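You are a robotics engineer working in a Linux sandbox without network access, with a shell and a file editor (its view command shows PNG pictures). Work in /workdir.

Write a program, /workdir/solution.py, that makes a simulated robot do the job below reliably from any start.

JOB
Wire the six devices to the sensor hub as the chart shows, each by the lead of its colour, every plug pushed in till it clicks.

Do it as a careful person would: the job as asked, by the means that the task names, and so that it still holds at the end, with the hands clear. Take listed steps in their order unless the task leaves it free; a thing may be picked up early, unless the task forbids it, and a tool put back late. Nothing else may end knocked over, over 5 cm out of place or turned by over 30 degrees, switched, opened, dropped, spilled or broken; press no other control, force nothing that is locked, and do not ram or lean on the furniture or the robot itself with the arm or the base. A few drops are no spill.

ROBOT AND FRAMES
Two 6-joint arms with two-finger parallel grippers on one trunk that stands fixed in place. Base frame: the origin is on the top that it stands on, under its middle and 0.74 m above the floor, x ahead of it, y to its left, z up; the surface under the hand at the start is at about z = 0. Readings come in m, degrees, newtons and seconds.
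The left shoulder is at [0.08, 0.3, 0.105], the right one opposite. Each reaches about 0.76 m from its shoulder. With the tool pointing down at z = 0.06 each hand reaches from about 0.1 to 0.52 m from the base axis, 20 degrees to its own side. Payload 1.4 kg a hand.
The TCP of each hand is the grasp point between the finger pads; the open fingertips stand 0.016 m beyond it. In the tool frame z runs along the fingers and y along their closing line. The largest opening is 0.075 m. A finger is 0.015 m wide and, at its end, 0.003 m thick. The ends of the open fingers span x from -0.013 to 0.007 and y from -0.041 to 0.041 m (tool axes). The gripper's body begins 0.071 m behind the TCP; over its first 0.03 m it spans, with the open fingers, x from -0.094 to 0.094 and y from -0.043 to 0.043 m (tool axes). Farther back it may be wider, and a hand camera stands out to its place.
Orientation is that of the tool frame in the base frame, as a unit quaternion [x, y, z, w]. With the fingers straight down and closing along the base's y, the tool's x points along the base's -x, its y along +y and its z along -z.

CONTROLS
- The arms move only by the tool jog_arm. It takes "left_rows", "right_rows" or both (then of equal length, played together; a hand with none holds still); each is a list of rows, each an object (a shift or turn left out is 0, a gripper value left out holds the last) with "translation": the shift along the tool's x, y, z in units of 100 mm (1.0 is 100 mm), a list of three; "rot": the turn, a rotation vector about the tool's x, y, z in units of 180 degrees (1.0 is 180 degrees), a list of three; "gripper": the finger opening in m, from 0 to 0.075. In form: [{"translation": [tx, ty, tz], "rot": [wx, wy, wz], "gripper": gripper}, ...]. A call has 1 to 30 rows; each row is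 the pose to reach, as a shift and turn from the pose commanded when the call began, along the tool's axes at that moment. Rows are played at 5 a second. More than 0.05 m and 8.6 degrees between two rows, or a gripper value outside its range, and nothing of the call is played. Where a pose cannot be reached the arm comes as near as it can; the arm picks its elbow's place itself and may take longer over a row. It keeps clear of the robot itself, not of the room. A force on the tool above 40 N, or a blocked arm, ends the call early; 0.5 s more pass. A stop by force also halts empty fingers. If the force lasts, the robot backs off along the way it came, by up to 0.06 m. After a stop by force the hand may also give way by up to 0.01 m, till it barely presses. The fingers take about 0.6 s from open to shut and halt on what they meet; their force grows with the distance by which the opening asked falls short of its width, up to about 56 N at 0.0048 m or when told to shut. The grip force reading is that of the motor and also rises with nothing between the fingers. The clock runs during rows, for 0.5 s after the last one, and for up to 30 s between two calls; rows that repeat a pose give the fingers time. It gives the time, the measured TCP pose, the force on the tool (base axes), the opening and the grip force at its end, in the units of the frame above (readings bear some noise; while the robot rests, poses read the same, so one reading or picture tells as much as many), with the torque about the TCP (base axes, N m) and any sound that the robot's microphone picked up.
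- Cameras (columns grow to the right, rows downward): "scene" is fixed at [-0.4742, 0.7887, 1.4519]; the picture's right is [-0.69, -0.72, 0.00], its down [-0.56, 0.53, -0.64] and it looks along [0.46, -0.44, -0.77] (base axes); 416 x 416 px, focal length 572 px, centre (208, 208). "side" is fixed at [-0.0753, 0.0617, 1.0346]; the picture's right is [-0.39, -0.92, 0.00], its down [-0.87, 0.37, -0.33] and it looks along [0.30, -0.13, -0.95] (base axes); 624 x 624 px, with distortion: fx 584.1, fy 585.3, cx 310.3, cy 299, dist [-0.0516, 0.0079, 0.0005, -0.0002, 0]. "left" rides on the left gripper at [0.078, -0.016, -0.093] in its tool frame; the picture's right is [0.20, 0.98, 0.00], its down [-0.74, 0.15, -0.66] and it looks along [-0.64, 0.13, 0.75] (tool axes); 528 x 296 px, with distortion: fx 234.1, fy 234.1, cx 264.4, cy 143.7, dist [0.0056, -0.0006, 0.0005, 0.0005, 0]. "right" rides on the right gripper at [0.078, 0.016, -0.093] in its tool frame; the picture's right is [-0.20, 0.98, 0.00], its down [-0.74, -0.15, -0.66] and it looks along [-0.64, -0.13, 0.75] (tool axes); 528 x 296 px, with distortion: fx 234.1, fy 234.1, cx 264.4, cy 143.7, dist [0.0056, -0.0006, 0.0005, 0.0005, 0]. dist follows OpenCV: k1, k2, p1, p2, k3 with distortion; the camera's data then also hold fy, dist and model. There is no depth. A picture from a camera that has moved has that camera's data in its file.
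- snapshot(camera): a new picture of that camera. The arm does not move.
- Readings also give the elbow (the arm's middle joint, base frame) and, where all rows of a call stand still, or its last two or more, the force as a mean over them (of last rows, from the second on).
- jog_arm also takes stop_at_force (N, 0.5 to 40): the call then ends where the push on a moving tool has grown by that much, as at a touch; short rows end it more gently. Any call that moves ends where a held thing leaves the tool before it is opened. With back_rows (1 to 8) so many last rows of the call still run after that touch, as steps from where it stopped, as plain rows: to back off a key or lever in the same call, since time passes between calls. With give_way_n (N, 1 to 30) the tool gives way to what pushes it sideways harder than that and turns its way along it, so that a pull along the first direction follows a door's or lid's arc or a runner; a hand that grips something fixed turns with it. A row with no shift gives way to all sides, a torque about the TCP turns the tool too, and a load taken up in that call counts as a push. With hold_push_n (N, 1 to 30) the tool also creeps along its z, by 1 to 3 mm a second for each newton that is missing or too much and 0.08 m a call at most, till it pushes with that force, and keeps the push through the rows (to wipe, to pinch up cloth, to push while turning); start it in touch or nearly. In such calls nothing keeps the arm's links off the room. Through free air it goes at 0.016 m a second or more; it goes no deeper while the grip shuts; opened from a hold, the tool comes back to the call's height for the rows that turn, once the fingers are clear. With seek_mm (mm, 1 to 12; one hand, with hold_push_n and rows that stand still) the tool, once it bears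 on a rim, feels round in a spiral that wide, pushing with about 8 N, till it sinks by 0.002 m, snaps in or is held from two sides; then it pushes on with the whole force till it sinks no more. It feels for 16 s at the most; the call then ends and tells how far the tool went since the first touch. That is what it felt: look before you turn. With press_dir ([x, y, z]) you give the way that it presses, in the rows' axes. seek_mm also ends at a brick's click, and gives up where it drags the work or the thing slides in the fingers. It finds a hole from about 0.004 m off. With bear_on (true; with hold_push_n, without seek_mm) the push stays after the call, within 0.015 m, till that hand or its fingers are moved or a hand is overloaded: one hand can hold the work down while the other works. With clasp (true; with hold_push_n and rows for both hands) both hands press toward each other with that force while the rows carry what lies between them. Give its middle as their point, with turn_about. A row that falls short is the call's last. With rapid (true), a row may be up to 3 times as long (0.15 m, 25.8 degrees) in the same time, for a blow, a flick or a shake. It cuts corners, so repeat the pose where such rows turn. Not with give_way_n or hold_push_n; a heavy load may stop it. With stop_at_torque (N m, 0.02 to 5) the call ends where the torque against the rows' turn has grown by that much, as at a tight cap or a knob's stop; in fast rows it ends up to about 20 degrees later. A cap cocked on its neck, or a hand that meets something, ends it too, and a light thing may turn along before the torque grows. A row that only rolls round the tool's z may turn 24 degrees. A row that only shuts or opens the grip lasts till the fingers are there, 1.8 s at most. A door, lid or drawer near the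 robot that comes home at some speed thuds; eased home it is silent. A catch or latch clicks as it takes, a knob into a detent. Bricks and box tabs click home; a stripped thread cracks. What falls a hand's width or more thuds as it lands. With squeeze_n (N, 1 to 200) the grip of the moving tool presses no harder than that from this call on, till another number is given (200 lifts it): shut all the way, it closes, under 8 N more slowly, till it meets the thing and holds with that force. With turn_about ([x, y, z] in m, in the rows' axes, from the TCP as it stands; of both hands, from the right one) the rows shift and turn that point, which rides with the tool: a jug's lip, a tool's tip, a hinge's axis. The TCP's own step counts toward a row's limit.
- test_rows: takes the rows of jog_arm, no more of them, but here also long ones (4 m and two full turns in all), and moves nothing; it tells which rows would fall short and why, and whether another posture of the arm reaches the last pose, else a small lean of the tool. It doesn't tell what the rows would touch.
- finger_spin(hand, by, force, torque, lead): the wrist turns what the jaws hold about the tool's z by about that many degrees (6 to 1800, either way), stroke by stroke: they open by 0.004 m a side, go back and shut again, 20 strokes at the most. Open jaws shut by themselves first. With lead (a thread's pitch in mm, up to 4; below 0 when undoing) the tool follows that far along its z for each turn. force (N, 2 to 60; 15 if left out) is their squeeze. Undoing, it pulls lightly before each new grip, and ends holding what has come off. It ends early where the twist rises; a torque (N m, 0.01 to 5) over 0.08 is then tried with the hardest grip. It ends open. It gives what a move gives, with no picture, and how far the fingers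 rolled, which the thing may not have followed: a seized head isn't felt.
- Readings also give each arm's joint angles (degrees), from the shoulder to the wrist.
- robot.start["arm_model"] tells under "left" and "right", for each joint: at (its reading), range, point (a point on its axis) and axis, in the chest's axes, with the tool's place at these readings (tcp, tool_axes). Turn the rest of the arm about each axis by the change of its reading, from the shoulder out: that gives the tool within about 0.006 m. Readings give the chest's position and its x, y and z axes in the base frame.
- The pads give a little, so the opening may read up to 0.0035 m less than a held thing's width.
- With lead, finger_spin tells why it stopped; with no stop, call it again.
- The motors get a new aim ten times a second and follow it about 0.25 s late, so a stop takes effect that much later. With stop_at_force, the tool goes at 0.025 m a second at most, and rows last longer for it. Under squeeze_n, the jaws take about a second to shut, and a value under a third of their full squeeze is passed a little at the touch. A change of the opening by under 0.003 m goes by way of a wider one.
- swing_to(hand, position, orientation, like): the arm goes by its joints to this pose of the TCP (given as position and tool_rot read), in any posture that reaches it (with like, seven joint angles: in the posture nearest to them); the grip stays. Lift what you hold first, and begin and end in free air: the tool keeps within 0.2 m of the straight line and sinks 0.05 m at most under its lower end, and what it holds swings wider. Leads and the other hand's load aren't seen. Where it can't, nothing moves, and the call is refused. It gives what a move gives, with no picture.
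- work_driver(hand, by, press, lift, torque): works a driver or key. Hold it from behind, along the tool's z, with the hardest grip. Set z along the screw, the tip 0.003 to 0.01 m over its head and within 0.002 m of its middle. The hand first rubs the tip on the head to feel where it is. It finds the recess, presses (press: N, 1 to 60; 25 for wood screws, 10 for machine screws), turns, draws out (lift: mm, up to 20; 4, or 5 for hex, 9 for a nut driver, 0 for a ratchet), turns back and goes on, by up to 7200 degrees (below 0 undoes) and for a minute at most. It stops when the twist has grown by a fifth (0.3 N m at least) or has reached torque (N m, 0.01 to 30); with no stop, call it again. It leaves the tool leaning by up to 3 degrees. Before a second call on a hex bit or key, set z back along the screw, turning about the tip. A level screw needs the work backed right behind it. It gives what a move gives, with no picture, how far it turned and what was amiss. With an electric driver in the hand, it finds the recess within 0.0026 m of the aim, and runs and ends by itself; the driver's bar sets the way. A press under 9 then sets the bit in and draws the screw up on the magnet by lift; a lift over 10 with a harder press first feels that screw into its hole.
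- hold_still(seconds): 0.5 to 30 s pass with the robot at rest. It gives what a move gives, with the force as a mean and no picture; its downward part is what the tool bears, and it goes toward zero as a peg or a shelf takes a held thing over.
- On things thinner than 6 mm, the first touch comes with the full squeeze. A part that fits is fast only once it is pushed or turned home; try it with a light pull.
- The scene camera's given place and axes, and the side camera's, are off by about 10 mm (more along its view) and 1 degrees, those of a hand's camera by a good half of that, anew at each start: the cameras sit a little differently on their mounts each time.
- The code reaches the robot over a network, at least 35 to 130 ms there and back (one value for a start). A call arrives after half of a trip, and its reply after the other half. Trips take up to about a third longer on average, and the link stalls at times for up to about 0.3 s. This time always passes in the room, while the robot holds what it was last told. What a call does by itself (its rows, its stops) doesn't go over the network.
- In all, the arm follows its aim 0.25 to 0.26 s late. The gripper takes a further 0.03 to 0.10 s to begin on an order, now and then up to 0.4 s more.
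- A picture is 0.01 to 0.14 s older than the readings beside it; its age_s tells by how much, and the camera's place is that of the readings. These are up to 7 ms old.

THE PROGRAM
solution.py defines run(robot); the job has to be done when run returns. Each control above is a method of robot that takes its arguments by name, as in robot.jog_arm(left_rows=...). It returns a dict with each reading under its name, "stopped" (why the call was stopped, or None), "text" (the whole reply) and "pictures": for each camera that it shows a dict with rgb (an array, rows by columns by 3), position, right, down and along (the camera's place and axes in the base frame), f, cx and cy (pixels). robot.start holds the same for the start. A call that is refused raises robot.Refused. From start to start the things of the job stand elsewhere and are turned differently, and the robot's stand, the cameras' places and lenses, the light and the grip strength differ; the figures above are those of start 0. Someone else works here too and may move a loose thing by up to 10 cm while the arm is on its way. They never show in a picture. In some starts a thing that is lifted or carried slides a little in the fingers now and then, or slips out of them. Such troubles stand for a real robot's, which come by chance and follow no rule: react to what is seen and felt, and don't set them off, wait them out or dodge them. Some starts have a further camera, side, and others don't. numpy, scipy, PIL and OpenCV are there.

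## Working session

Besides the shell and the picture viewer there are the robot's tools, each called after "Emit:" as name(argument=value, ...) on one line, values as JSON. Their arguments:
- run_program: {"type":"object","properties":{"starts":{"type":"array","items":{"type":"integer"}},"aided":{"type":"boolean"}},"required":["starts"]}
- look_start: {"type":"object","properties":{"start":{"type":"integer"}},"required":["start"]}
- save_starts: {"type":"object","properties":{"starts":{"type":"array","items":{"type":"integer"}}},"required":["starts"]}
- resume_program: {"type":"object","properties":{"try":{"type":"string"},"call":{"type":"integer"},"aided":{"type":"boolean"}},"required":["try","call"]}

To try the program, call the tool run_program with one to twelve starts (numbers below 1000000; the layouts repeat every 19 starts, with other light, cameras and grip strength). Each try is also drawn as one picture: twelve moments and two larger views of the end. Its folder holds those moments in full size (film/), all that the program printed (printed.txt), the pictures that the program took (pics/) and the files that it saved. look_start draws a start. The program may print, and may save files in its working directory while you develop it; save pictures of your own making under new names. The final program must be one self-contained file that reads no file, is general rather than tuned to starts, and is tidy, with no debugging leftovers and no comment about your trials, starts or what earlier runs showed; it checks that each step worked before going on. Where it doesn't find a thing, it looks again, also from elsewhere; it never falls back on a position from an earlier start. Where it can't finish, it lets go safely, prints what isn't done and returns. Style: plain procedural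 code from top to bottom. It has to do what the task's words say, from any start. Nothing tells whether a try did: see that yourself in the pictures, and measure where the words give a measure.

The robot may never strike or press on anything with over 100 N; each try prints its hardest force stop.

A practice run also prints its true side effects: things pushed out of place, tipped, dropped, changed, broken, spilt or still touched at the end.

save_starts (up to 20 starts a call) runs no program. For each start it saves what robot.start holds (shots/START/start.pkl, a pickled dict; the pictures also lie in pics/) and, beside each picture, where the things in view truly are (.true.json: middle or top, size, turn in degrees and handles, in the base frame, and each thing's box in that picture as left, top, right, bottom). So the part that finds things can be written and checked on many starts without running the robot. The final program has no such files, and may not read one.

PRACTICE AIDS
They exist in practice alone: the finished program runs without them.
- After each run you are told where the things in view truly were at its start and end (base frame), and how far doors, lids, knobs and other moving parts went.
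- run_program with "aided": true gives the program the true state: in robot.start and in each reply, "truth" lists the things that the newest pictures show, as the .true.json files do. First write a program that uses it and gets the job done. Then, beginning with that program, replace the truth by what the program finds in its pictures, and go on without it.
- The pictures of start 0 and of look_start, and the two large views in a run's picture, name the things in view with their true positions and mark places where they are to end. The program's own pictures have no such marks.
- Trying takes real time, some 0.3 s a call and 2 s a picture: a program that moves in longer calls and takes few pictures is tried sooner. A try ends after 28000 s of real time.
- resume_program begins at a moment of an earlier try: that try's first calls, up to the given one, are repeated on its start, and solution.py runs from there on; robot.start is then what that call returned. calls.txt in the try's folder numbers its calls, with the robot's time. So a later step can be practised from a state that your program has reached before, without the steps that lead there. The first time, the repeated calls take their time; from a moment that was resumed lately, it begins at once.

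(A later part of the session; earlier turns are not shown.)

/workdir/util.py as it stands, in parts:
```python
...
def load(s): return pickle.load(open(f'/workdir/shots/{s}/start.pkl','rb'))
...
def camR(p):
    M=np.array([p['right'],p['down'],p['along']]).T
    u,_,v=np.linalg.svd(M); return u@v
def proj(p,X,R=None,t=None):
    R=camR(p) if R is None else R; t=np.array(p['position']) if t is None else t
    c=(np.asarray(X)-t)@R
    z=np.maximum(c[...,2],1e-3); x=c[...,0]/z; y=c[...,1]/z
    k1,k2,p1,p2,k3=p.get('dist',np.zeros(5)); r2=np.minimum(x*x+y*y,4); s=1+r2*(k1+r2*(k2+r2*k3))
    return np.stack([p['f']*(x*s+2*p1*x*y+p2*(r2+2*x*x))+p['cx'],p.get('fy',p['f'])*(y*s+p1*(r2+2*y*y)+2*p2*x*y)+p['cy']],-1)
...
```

View /workdir/v/d1.png

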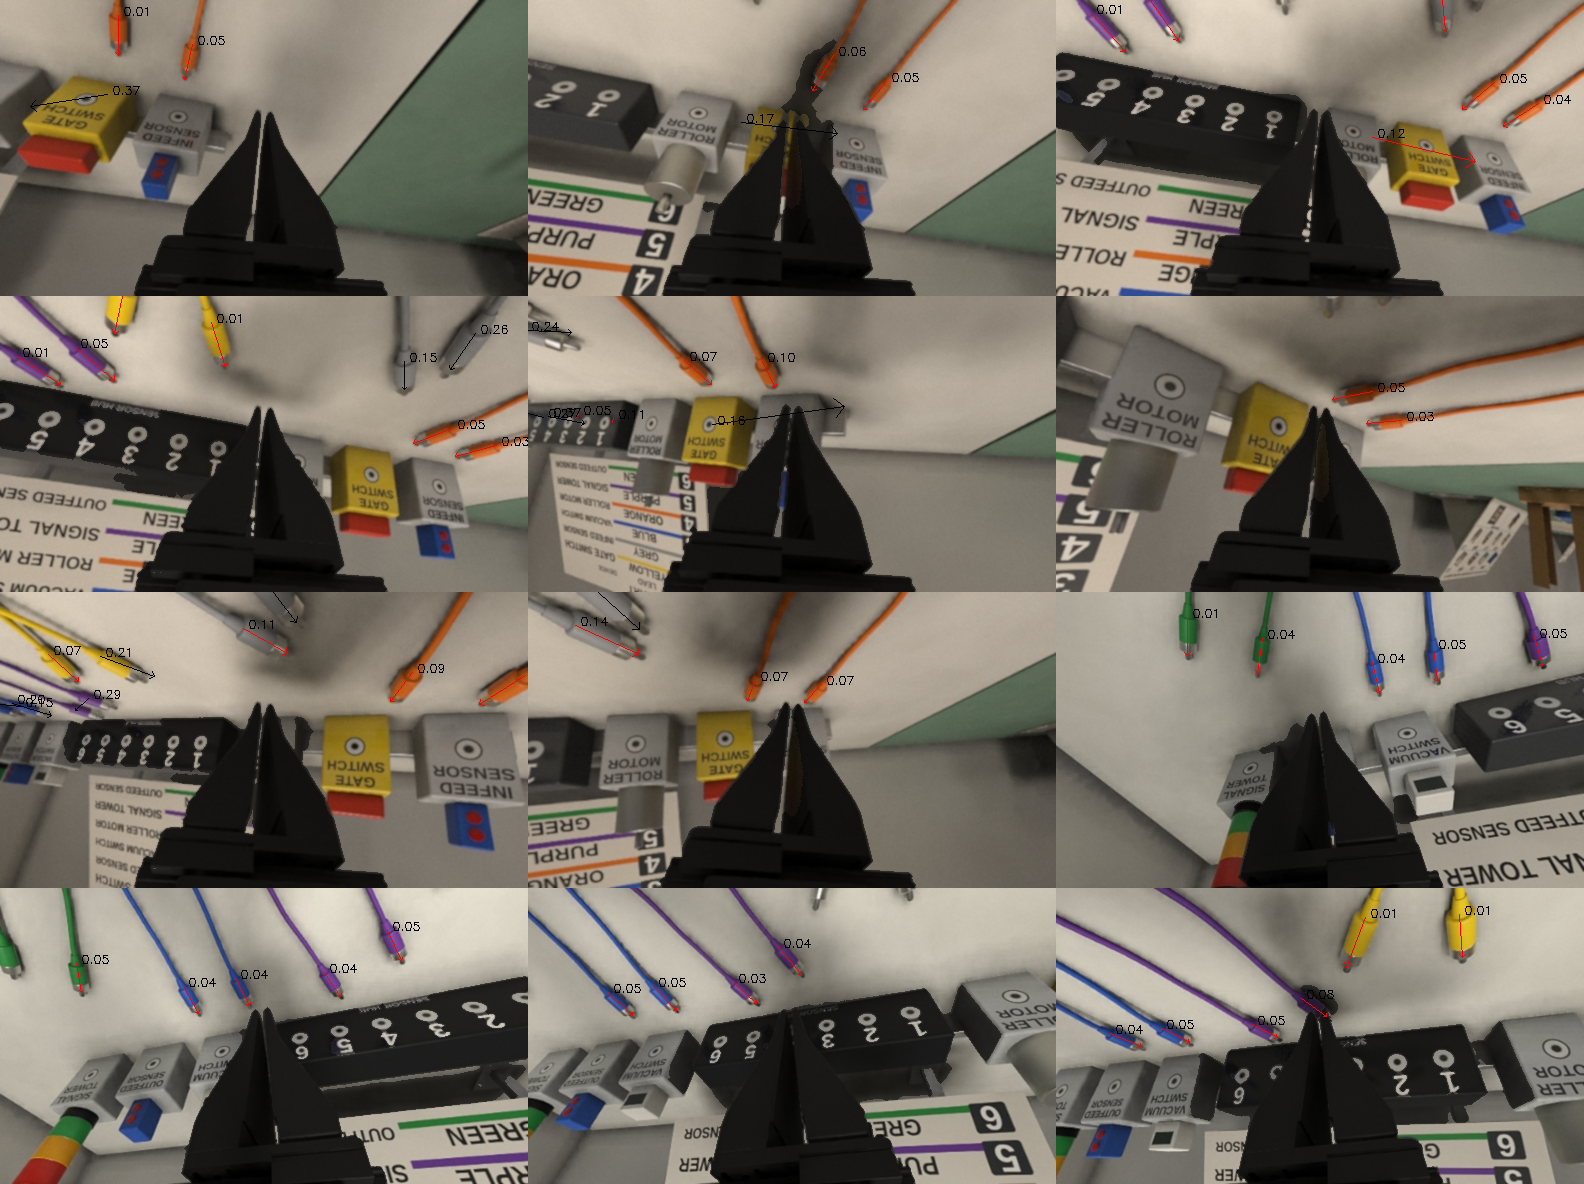

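```bash
cd /workdir; cat > ba3.py <<'E'
from util import *; from kin import *
from vis2 import heading
import sys
from ba_common import *
def load_det(s):
    D,T,AM=pickle.load(open(f'det{s}.pkl','rb')); V=[]
    for c,p,q,pt,qt,P,S in D:
        v=dict(c=c,p=p,q=q,pt=np.array(pt),Rt=Rot.from_quat(qt).as_matrix(),S=np.array([u for _,u,_ in S]).reshape(-1,2),PX=[],Puv=[])
        v['P'],v['A']=axes(AM[c],q)
        for d in P:
            if d['miss']>0.12 or d['shown']<0.95 or d['dist']>0.35: continue
            t=[t for t in T if t['name']==d['col']+' plug']
            if not t: continue
            t=min(t,key=lambda t:np.linalg.norm(t['centre']-d['c']))
            if np.linalg.norm(t['centre']-d['c'])<0.022: v['PX'].append(t['centre']); v['Puv'].append(d['uv'])
        v['PX']=np.array(v['PX']).reshape(-1,3); v['Puv']=np.array(v['Puv']).reshape(-1,2); V.append(v)
    return V
NOM=np.r_[0.28625,0.19625,0.10625,0.10625-0.09-0.0425*np.arange(6)+0.09-0.0,0,0,0]
NOM=np.r_[0.10625+0.09*np.array([3,2,1]),0.10625-0.0425*np.arange(6),-0.10625-0.09*np.array([1,2,3])]
def socks(g): return np.stack([g[0]-np.sin(g[3])*(NOM+g[4:16]),g[1]+NOM+g[4:16],g[2]+0*NOM],1)
def fit(V,sig,g0=None,x0=None):
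    sig=np.array(sig); on=sig>0; n=on.sum()
    def un(x):
        a={}
        for k,c in enumerate(('left','right')): a[c]=np.zeros(len(sig)); a[c][on]=x[k*n:k*n+n]*sig[on]
        return a,x[2*n:]
    def res(x,parts=False):
        a,g=un(x); r=[];r2=[]
        for v in V:
            R,t=cam(v,a[v['c']])
            r.append((proj(v['p'],v['PX'],R,t)-v['Puv']).ravel())
            if g0 is not None: r2.append((proj(v['p'],socks(g)[v['idx']],R,t)-v['Suv']).ravel())
        if parts: return r,r2
        return np.r_[np.concatenate(r)/0.7,np.concatenate(r2)/0.4 if r2 else [],x[:2*n],g[4:]/0.002]
    o=least_squares(res,np.r_[np.zeros(2*n),g0 if g0 is not None else []],loss='soft_l1',x_scale='jac',max_nfev=15)
    return un(o.x),res(o.x,True)
def associate(V,a):
    best=None
    C=[cam(v,a[v['c']]) for v in V]
    for x in np.arange(0.40,0.56,0.005):
        for y in np.arange(-0.12,0.12,0.005):
            S=socks(np.r_[x,y,0.035,np.zeros(13)]); sc=0
            for v,(R,t) in zip(V[4:8]+V[22:26],C[4:8]+C[22:26]):
                if len(v['S']): sc+=np.exp(-np.linalg.norm(proj(v['p'],S,R,t)[None]-v['S'][:,None],axis=2).min(1)**2/100).sum()
            if best is None or sc>best[0]: best=(sc,x,y)
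    g=np.r_[best[1],best[2],0.035,np.zeros(13)]; assign(V,a,g,16); return g
def assign(V,a,g,tol):
    for v in V:
        R,t=cam(v,a[v['c']]); d=np.linalg.norm(proj(v['p'],socks(g),R,t)[None]-v['S'][:,None],axis=2)
        ok=d.min(1)<tol if len(d) else np.zeros(0,bool); v['idx']=d.argmin(1)[ok] if len(d) else np.zeros(0,int); v['Suv']=v['S'][ok]
if __name__=='__main__':
  for s in map(int,sys.argv[1:]):
    V=load_det(s)
    (a,_),_=fit(V,SG(dq=2)); g=associate(V,a)
    (a,g),_=fit(V,SG(dq=2,fl=1),g); assign(V,a,g,8)
    pickle.dump((V,a,g),open(f'ba{s}.pkl','wb'))
    for name,sig in (('dq',SG(dq=2)),('dq+flex',SG(dq=2,fl=1)),('all',SG(dq=2,fl=1,tr=2,tt=.003,wt=.005,wr=1))):
        (a,g),(r,r2)=fit(V,sig,g)
        print('==',s,name,'plug med',np.median(abs(np.concatenate(r))).round(2),'sock med,rms',np.median(abs(np.concatenate(r2))).round(2),np.concatenate(r2).std().round(2),'rail',g[:4],(g[4:]*1e3).round(1))
        for c in a: show(a[c])
E
cat > ba_common.py <<'E'
from util import *; from kin import IDX
def axes(m,q):
    R=np.eye(3); t=np.zeros(3); P=[];A=[]
    for i in IDX:
        a=np.array(m['axis'][i]); a=a/np.linalg.norm(a); p=np.array(m['point'][i])
        P.append(R@p+t+[0,0,.105]); A.append(R@a)
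        Ri=Rot.from_rotvec(a*np.radians(q[i]-m['at'][i])).as_matrix()
        t=R@(p-Ri@p)+t; R=R@Ri
    return np.array(P),np.array(A)
def rod(w): return cv2.Rodrigues(np.asarray(w,float))[0]
def prep(v):
    com=v['P'][5]+v['Rt']@[0,0,0.02]
    v['lev']=np.einsum('ij,ij->i',np.cross(com-v['P'],[0,0,-1]),v['A'])/np.array([1,.3,.3,.1,.1,.1])
    v['J']=np.cross(v['A'],v['pt']-v['P']); v['Rc']=camR(v['p']); v['tc']=np.array(v['p']['position'])
def cam(v,a):
    if 'J' not in v: prep(v)
    dq=a[6:12]+a[12:18]*v['lev']
    w=dq@v['A']+v['Rt']@a[18:21]+a[27:30]; d=dq@v['J']+v['Rt']@a[21:24]+a[24:27]
    E=rod(w)
    return E@rod(v['Rt']@a[3:6])@v['Rc'],v['pt']+d+E@(v['tc']-v['pt']+v['Rt']@a[:3])
d=np.radians
def SG(dq=0,fl=0,tr=0,tt=0,wt=0,wr=0): return np.r_[[.004]*3,[d(.4)]*3,[d(dq)]*6,0,[d(fl)]*4,0,[d(tr)]*3,[tt*0]*3,[wt]*3,[d(wr)]*3]
def show(a): print('   cam',(a[:3]*1e3).round(1),np.degrees(a[3:6]).round(1),'dq',np.degrees(a[6:12]).round(1),'flex',np.degrees(a[13:17]).round(1),*(['tool',np.degrees(a[18:21]).round(1),'w',(a[24:27]*1e3).round(1),np.degrees(a[27:30]).round(1)] if a[18:].any() else []))
E
export OMP_NUM_THREADS=1 OPENBLAS_NUM_THREADS=1; (python3 ba3.py 8 2 > o1.txt &  python3 ba3.py 6 13 > o2.txt; wait); cat o1.txt o2.txt
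```

```text
== 8 dq plug med 1.15 sock med,rms 0.51 1.39 rail [ 0.4698 -0.0384  0.0361  0.0037] [-1.3 -1.1 -0.7 -0.1  0.5  0.8  1.   1.5  1.8  0.8 -1.  -4.2]
   cam [ 4.   2.6 -7.3] [0.3 0.3 0.1] dq [-1.   0.7 -0.1 -0.3 -2.7 -3.7] flex [0. 0. 0. 0.]
   cam [ 6.3  4.6 -2.2] [ 0.5 -0.7 -0. ] dq [-1.5  2.3 -2.1  3.9 -0.6 -1.1] flex [0. 0. 0. 0.]
== 8 dq+flex plug med 1.43 sock med,rms 1.58 2.9 rail [ 0.47   -0.0382  0.0361  0.0043] [-0.4  0.4 -0.4  3.5  5.2  3.   2.3  2.   2.2  2.4  1.3  1.3]
   cam [ 1.3  0.2 -2.1] [ 0.5 -0.2  0.4] dq [ 0.2  0.1  0.1  0.2 -0.8 -1. ] flex [0.1 0.1 0.6 0.6]
   cam [ 0.  -0.5 -0. ] [ 0.2  0.1 -0.1] dq [-0.1  0.1  0.   1.7  0.1 -0.4] flex [0.1 0.  2.  0.7]
== 8 all plug med 0.56 sock med,rms 0.41 0.61 rail [ 0.4714 -0.0393  0.0339  0.0015] [-1.  -0.5 -0.3  0.3  0.1  1.   1.9  2.4  2.8  2.6  2.4  2.5]
   cam [ 2.3  1.8 -1.7] [0.1 0.2 0.6] dq [-0.4  0.2 -0.  -0.  -2.2 -1.9] flex [ 0.5 -0.   0.6  1.7] tool [0.6 0.3 1.3] w [1.7 4.2 2.4] [-0.3 -0.4  0.5]
   cam [ 4.4  0.9 -2.3] [ 0.1  0.2 -0. ] dq [-0.2  0.2  0.   3.3 -0.  -0.2] flex [0.6 0.1 0.9 3.1] tool [ 0.4  0.3 -0.1] w [15.6 -1.1  3.9] [ 0.2 -0.2  0.2]
== 2 dq plug med 0.84 sock med,rms 0.45 0.79 rail [ 0.4701 -0.0382  0.035  -0.0017] [-0.5 -1.  -1.6 -1.6 -0.9 -0.7 -0.   0.7  1.2  1.4  1.8  1.5]
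   cam [ 0.1 -3.4 -5.7] [-0.2 -0.4  0.1] dq [-0.5  1.3 -1.   1.3 -0.7 -0.4] flex [0. 0. 0. 0.]
   cam [-9.  -2.7 -0.5] [ 0.2 -0.   0.1] dq [-0.4  0.9 -0.   0.2 -0.9  0.5] flex [0. 0. 0. 0.]
== 2 dq+flex plug med 0.74 sock med,rms 0.42 0.74 rail [ 0.4699 -0.0381  0.035  -0.0011] [-1.4 -1.2 -1.5 -1.3 -0.7 -0.4  0.3  0.9  1.5  1.6  2.   1.8]
   cam [-2.4 -2.7 -3. ] [-0.4 -0.2  0.3] dq [-0.4  0.  -0.3  1.  -0.7 -0.1] flex [ 0.4 -0.2  0.8  1.4]
   cam [-8.6 -1.9  1.1] [ 0.2 -0.1  0.2] dq [-0.4  0.2  0.   0.1 -0.9  0.3] flex [0.3 0.1 0.2 0.3]
== 2 all plug med 0.41 sock med,rms 0.27 0.57 rail [ 0.4709 -0.0381  0.0342  0.0007] [-1.2 -1.2 -1.1 -1.1 -0.6 -0.4  0.2  0.6  1.   1.1  1.3  1.7]
   cam [-2.4 -2.7 -3.7] [ 0.  -0.   0.1] dq [ 0.1  0.7 -0.4  1.3 -0.4  0.1] flex [0.2 0.  0.5 2.2] tool [-0.4  0.1  0.4] w [3.4 2.4 2.7] [-0.6 -0.5  0.3]
   cam [-8.4 -0.5  3.8] [-0.  -0.1  0. ] dq [ 0.   0.4 -0.1  0.3 -0.8  0.3] flex [0.3 0.1 0.4 1.5] tool [-0.1 -0.2  0.3] w [ 1.4 -4.9  3.4] [-0.1  0.  -0.3]
== 6 dq plug med 1.28 sock med,rms 0.51 1.3 rail [ 0.4678  0.0119  0.0372 -0.001 ] [-1.6 -1.6 -1.4 -1.1 -0.2  0.5  0.8  2.5  1.2  1.3 -0.1 -0.4]
   cam [-6.8 -5.4  4.2] [-0.2 -0.  -0.4] dq [ 0.7  0.3  0.1  0.6  2.  -2.8] flex [0. 0. 0. 0.]
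   cam [-3.  -1.  -1.2] [-0.4 -1.5 -0.1] dq [-0.7  1.3 -1.1  3.4  0.7 -1.4] flex [0. 0. 0. 0.]
== 6 dq+flex plug med 1.28 sock med,rms 0.57 1.5 rail [ 0.4676  0.012   0.038  -0.0021] [-0.7 -1.1 -0.8 -0.6  0.2  0.8  1.1  1.5  1.6  1.4  0.1 -0.4]
   cam [-5.8 -3.   3.6] [-0.8  0.3  0.9] dq [ 0.3  0.2  0.1  0.3  1.4 -2. ] flex [-0.1  0.1  0.  -0.2]
   cam [-4.8 -1.6 -1.8] [ 0.4 -0.4 -0.4] dq [-0.4  0.1  0.1  1.3  0.4 -1. ] flex [ 0.1  0.1  1.1 -0.6]
== 6 all plug med 0.6 sock med,rms 0.39 0.87 rail [0.4705 0.0112 0.0352 0.0008] [-1.2 -1.6 -1.8 -1.7 -0.9 -0.3 -0.1  0.4  0.8  1.9  1.9 -1.1]
   cam [-5.6 -2.1  4.8] [-0.1 -0.1  0.6] dq [ 0.1  0.1  0.1  0.4  1.6 -1.1] flex [0.  0.1 0.2 0.5] tool [-0.5  0.1  0.8] w [ 1.7 -3.4 -1.8] [ 0.2 -0.1 -0.3]
   cam [-4.3 -4.1 -1.7] [ 0.2 -0.3  0. ] dq [-0.2  0.1  0.4  2.9  0.7 -0.6] flex [0.3 0.4 0.4 2.2] tool [-0.2 -0.1 -0.2] w [14.   2.9  4.6] [ 0.3 -0.5  0.4]
== 13 dq plug med 0.8 sock med,rms 0.48 1.27 rail [ 0.4723 -0.0889  0.0337 -0.0056] [-6.3 -3.6 -3.  -0.4 -0.5  0.3  1.   1.6  2.2  2.4  2.2  3.2]
   cam [  7.9   8.  -10.2] [ 0.1  0.4 -1.7] dq [ 1.4 -0.3 -0.  -2.8 -0.2  1.7] flex [0. 0. 0. 0.]
   cam [-5.5  1.1 -2.8] [-0.5 -0.4  0.3] dq [-0.6  0.7 -0.  -0.1 -1.1  1.5] flex [0. 0. 0. 0.]
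== 13 dq+flex plug med 0.72 sock med,rms 0.43 1.14 rail [ 0.4727 -0.0888  0.033  -0.0051] [-6.5 -4.  -3.7 -1.  -0.4  0.5  1.   1.6  2.3  2.6  0.5  3.1]
   cam [ 9.4  6.2 -9.4] [ 0.3 -0.1 -1.3] dq [ 1.  -0.4 -0.1 -2.  -0.1  2.1] flex [ 0.3 -0.1 -0.6  1.8]
   cam [-6.9  1.2 -0.6] [-0.6 -0.4  0.3] dq [-0.5  0.1 -0.1  0.2 -0.9  1.6] flex [ 0.4 -0.   0.4  1.6]
== 13 all plug med 0.48 sock med,rms 0.32 0.72 rail [ 0.4719 -0.0884  0.0338 -0.0011] [-3.  -1.4 -0.6 -0.5 -0.2  0.4  0.9  1.4  2.2  2.3  2.   2.7]
   cam [ 4.2  2.4 -4.9] [-0.1  0.2 -0.8] dq [ 0.5 -0.1 -0.5 -2.3 -0.2  1.2] flex [ 0.4 -0.5  0.3  2.5] tool [ 0.5  0.  -1. ] w [-14.    3.4  -0.9] [-0.2 -0.8  0.6]
   cam [-5.1  1.3 -0.8] [-0.4 -0.4  0.1] dq [-0.1  0.2 -0.   0.1 -0.8  0.9] flex [0.4 0.  0.1 1.1] tool [-0.6 -0.3  0.5] w [ 0.6 -1.3  1.4] [-0.1  0.2 -0.5]
```

```bash
cd /workdir; ls; cat devlib.py; cat kin.py; cat util.py
```

```text
a1.py
a2.py
a3.py
a4.py
a5.py
ba1.pkl
ba1.py
ba13.pkl
ba2.pkl
ba2.py
ba3.py
ba6.pkl
ba8.pkl
ba_common.py
det1.pkl
det13.pkl
det2.pkl
det6.pkl
det8.pkl
devlib.py
kin.py
o1.txt
o2.txt
pics
runs
shots
solution.py
start0
util.py
v
vis.py
vis2.py
import numpy as np, pickle, time
from scipy.spatial.transform import Rotation as Rot
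np.set_printoptions(precision=4,suppress=True,linewidth=170)
DOWN=np.diag([-1.,1,-1])
def ori(yaw,tilt,roll=0):
    return Rot.from_euler('ZXY',[yaw,roll,-tilt],degrees=True).as_matrix()@DOWN
class Dev:
    def __init__(s,robot):
        s.robot=robot; s.log=[('start',robot.start)]; s.r=robot.start; s.std=set(robot.start)
        s.cmd={h:s.pose(h) for h in('left','right')}
    def pose(s,h): return np.array(s.r[h+'_position']),Rot.from_quat(s.r[h+'_tool_rot']).as_matrix()
    def rec(s,tag,r):
        s.log.append((tag,r))
        if 'left_position' in r: s.r=r
        ex={k:v for k,v in r.items() if k not in s.std and 'joints allow' not in k and k!='taken' and k!='truth' and 'mean' not in k}
        if ex or r['stopped']: print('   !!',r['stopped'],ex)
        return r
    def go(s,h,p,R,g=None,step=0.03,hold=0,**kw):
        p0,R0=s.cmd[h]; p=np.array(p,float)
        d=R0.T@(p-p0); w=Rot.from_matrix(R0.T@R).as_rotvec()
        n=int(max(1,np.ceil(np.linalg.norm(d)/step),np.ceil(np.degrees(np.linalg.norm(w))/6)))
        rows=[dict(translation=list(d*min(k,n)/n*10),rot=list(w*min(k,n)/n/np.pi)) for k in range(1,n+1+hold)]
        if g is not None:
            for r in rows: r['gripper']=g
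        r=s.rec('go',s.robot.jog_arm(**{h+'_rows':rows},**kw)); s.cmd[h]=(p,R)
        r['cmd']=(h,p,R)
        s.show(h)
        if r['stopped'] or 'out of reach' in r['text']: s.cmd[h]=s.pose(h)
        return r
    def show(s,h):
        p,R=s.cmd[h]; pm,Rm=s.pose(h); r=s.r
        print(len(s.log)-1,h[0],'cmd',p,'err',np.round((pm-p)*1e3,1),np.round(np.degrees(Rot.from_matrix(Rm@R.T).as_rotvec()),1),'F',r[h+'_ft_force'],'gap',r[h+'_finger_gap'],r[h+'_grasp_force'],'t',r['clock'])
    def snap(s,c):
        r=s.robot.snapshot(camera=c); r['state']=s.r; s.log.append(('snap',r)); return r
    def hold(s,h,t=1):
        r=s.rec('hold',s.robot.hold_still(seconds=t)); s.show(h); return r
    def plug(s,r,name,near):
        T=[t for t in r['truth'] if t['name']==name+' plug']
        return min(T,key=lambda t:np.linalg.norm(np.array(t['centre'])-near))
    def save(s): pickle.dump(s.log,open('log.pkl','wb'))
import numpy as np
from scipy.spatial.transform import Rotation as Rot
from scipy.optimize import least_squares
IDX=[0,1,3,4,5,6]
def fk(m,q,chest=np.array([0,0,0.105]),pts=False):
    R=np.eye(3); t=np.zeros(3); P=[]
    for i in IDX:
        a=np.array(m['axis'][i]); a=a/np.linalg.norm(a); p=np.array(m['point'][i])
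        P.append(R@p+t+chest)
        Ri=Rot.from_rotvec(a*np.radians(q[i]-m['at'][i])).as_matrix()
        t=R@(p-Ri@p)+t; R=R@Ri
    T=np.array(m['tool_axes']).T
    if pts: return R@np.array(m['tcp'])+t+chest, R@T, P
    return R@np.array(m['tcp'])+t+chest, R@T
def ik(m,p,R,q0=None):
    q=np.array(m['at'] if q0 is None else q0,float)
    lo=np.array([m['range'][i][0] for i in IDX]); hi=np.array([m['range'][i][1] for i in IDX])
    def f(x):
        q[IDX]=x; a,B=fk(m,q)
        return np.r_[(a-p)*1000,np.degrees(Rot.from_matrix(B@R.T).as_rotvec())*3]
    r=least_squares(f,np.clip(q[IDX],lo+1e-3,hi-1e-3),bounds=(lo,hi))
    q[IDX]=r.x
    return q,np.linalg.norm(r.fun)
DOWN=np.diag([-1.,1,-1])
def ori(yaw,tilt,roll=0):
    return Rot.from_euler('ZXY',[yaw,roll,-tilt],degrees=True).as_matrix()@DOWN
import pickle, json, numpy as np, cv2, glob, os
def load(s): return pickle.load(open(f'/workdir/shots/{s}/start.pkl','rb'))
def save(name,rgb): cv2.imwrite(f'/workdir/v/{name}.png',cv2.cvtColor(np.ascontiguousarray(rgb),cv2.COLOR_RGB2BGR))
def grid(ims,n):
    h=max(i.shape[0] for i in ims); w=max(i.shape[1] for i in ims)
    R=(len(ims)+n-1)//n
    o=np.zeros((R*h,n*w,3),np.uint8)
    for k,i in enumerate(ims):
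        if i.ndim==2: i=np.dstack([i]*3)
        o[(k//n)*h:(k//n)*h+i.shape[0],(k%n)*w:(k%n)*w+i.shape[1]]=i
    return o
def up(i,f): return cv2.resize(i,None,fx=f,fy=f,interpolation=cv2.INTER_CUBIC)
from scipy.spatial.transform import Rotation as Rot
np.set_printoptions(precision=4,suppress=True,linewidth=170)
def camR(p):
    M=np.array([p['right'],p['down'],p['along']]).T
    u,_,v=np.linalg.svd(M); return u@v
def proj(p,X,R=None,t=None):
    R=camR(p) if R is None else R; t=np.array(p['position']) if t is None else t
    c=(np.asarray(X)-t)@R
    z=np.maximum(c[...,2],1e-3); x=c[...,0]/z; y=c[...,1]/z
    k1,k2,p1,p2,k3=p.get('dist',np.zeros(5)); r2=np.minimum(x*x+y*y,4); s=1+r2*(k1+r2*(k2+r2*k3))
    return np.stack([p['f']*(x*s+2*p1*x*y+p2*(r2+2*x*x))+p['cx'],p.get('fy',p['f'])*(y*s+p1*(r2+2*y*y)+2*p2*x*y)+p['cy']],-1)
def warp(p,X,R=None,t=None):
    uv=proj(p,X,R,t).astype(np.float32)
    return cv2.remap(p['rgb'],uv[...,0],uv[...,1],cv2.INTER_CUBIC)
```

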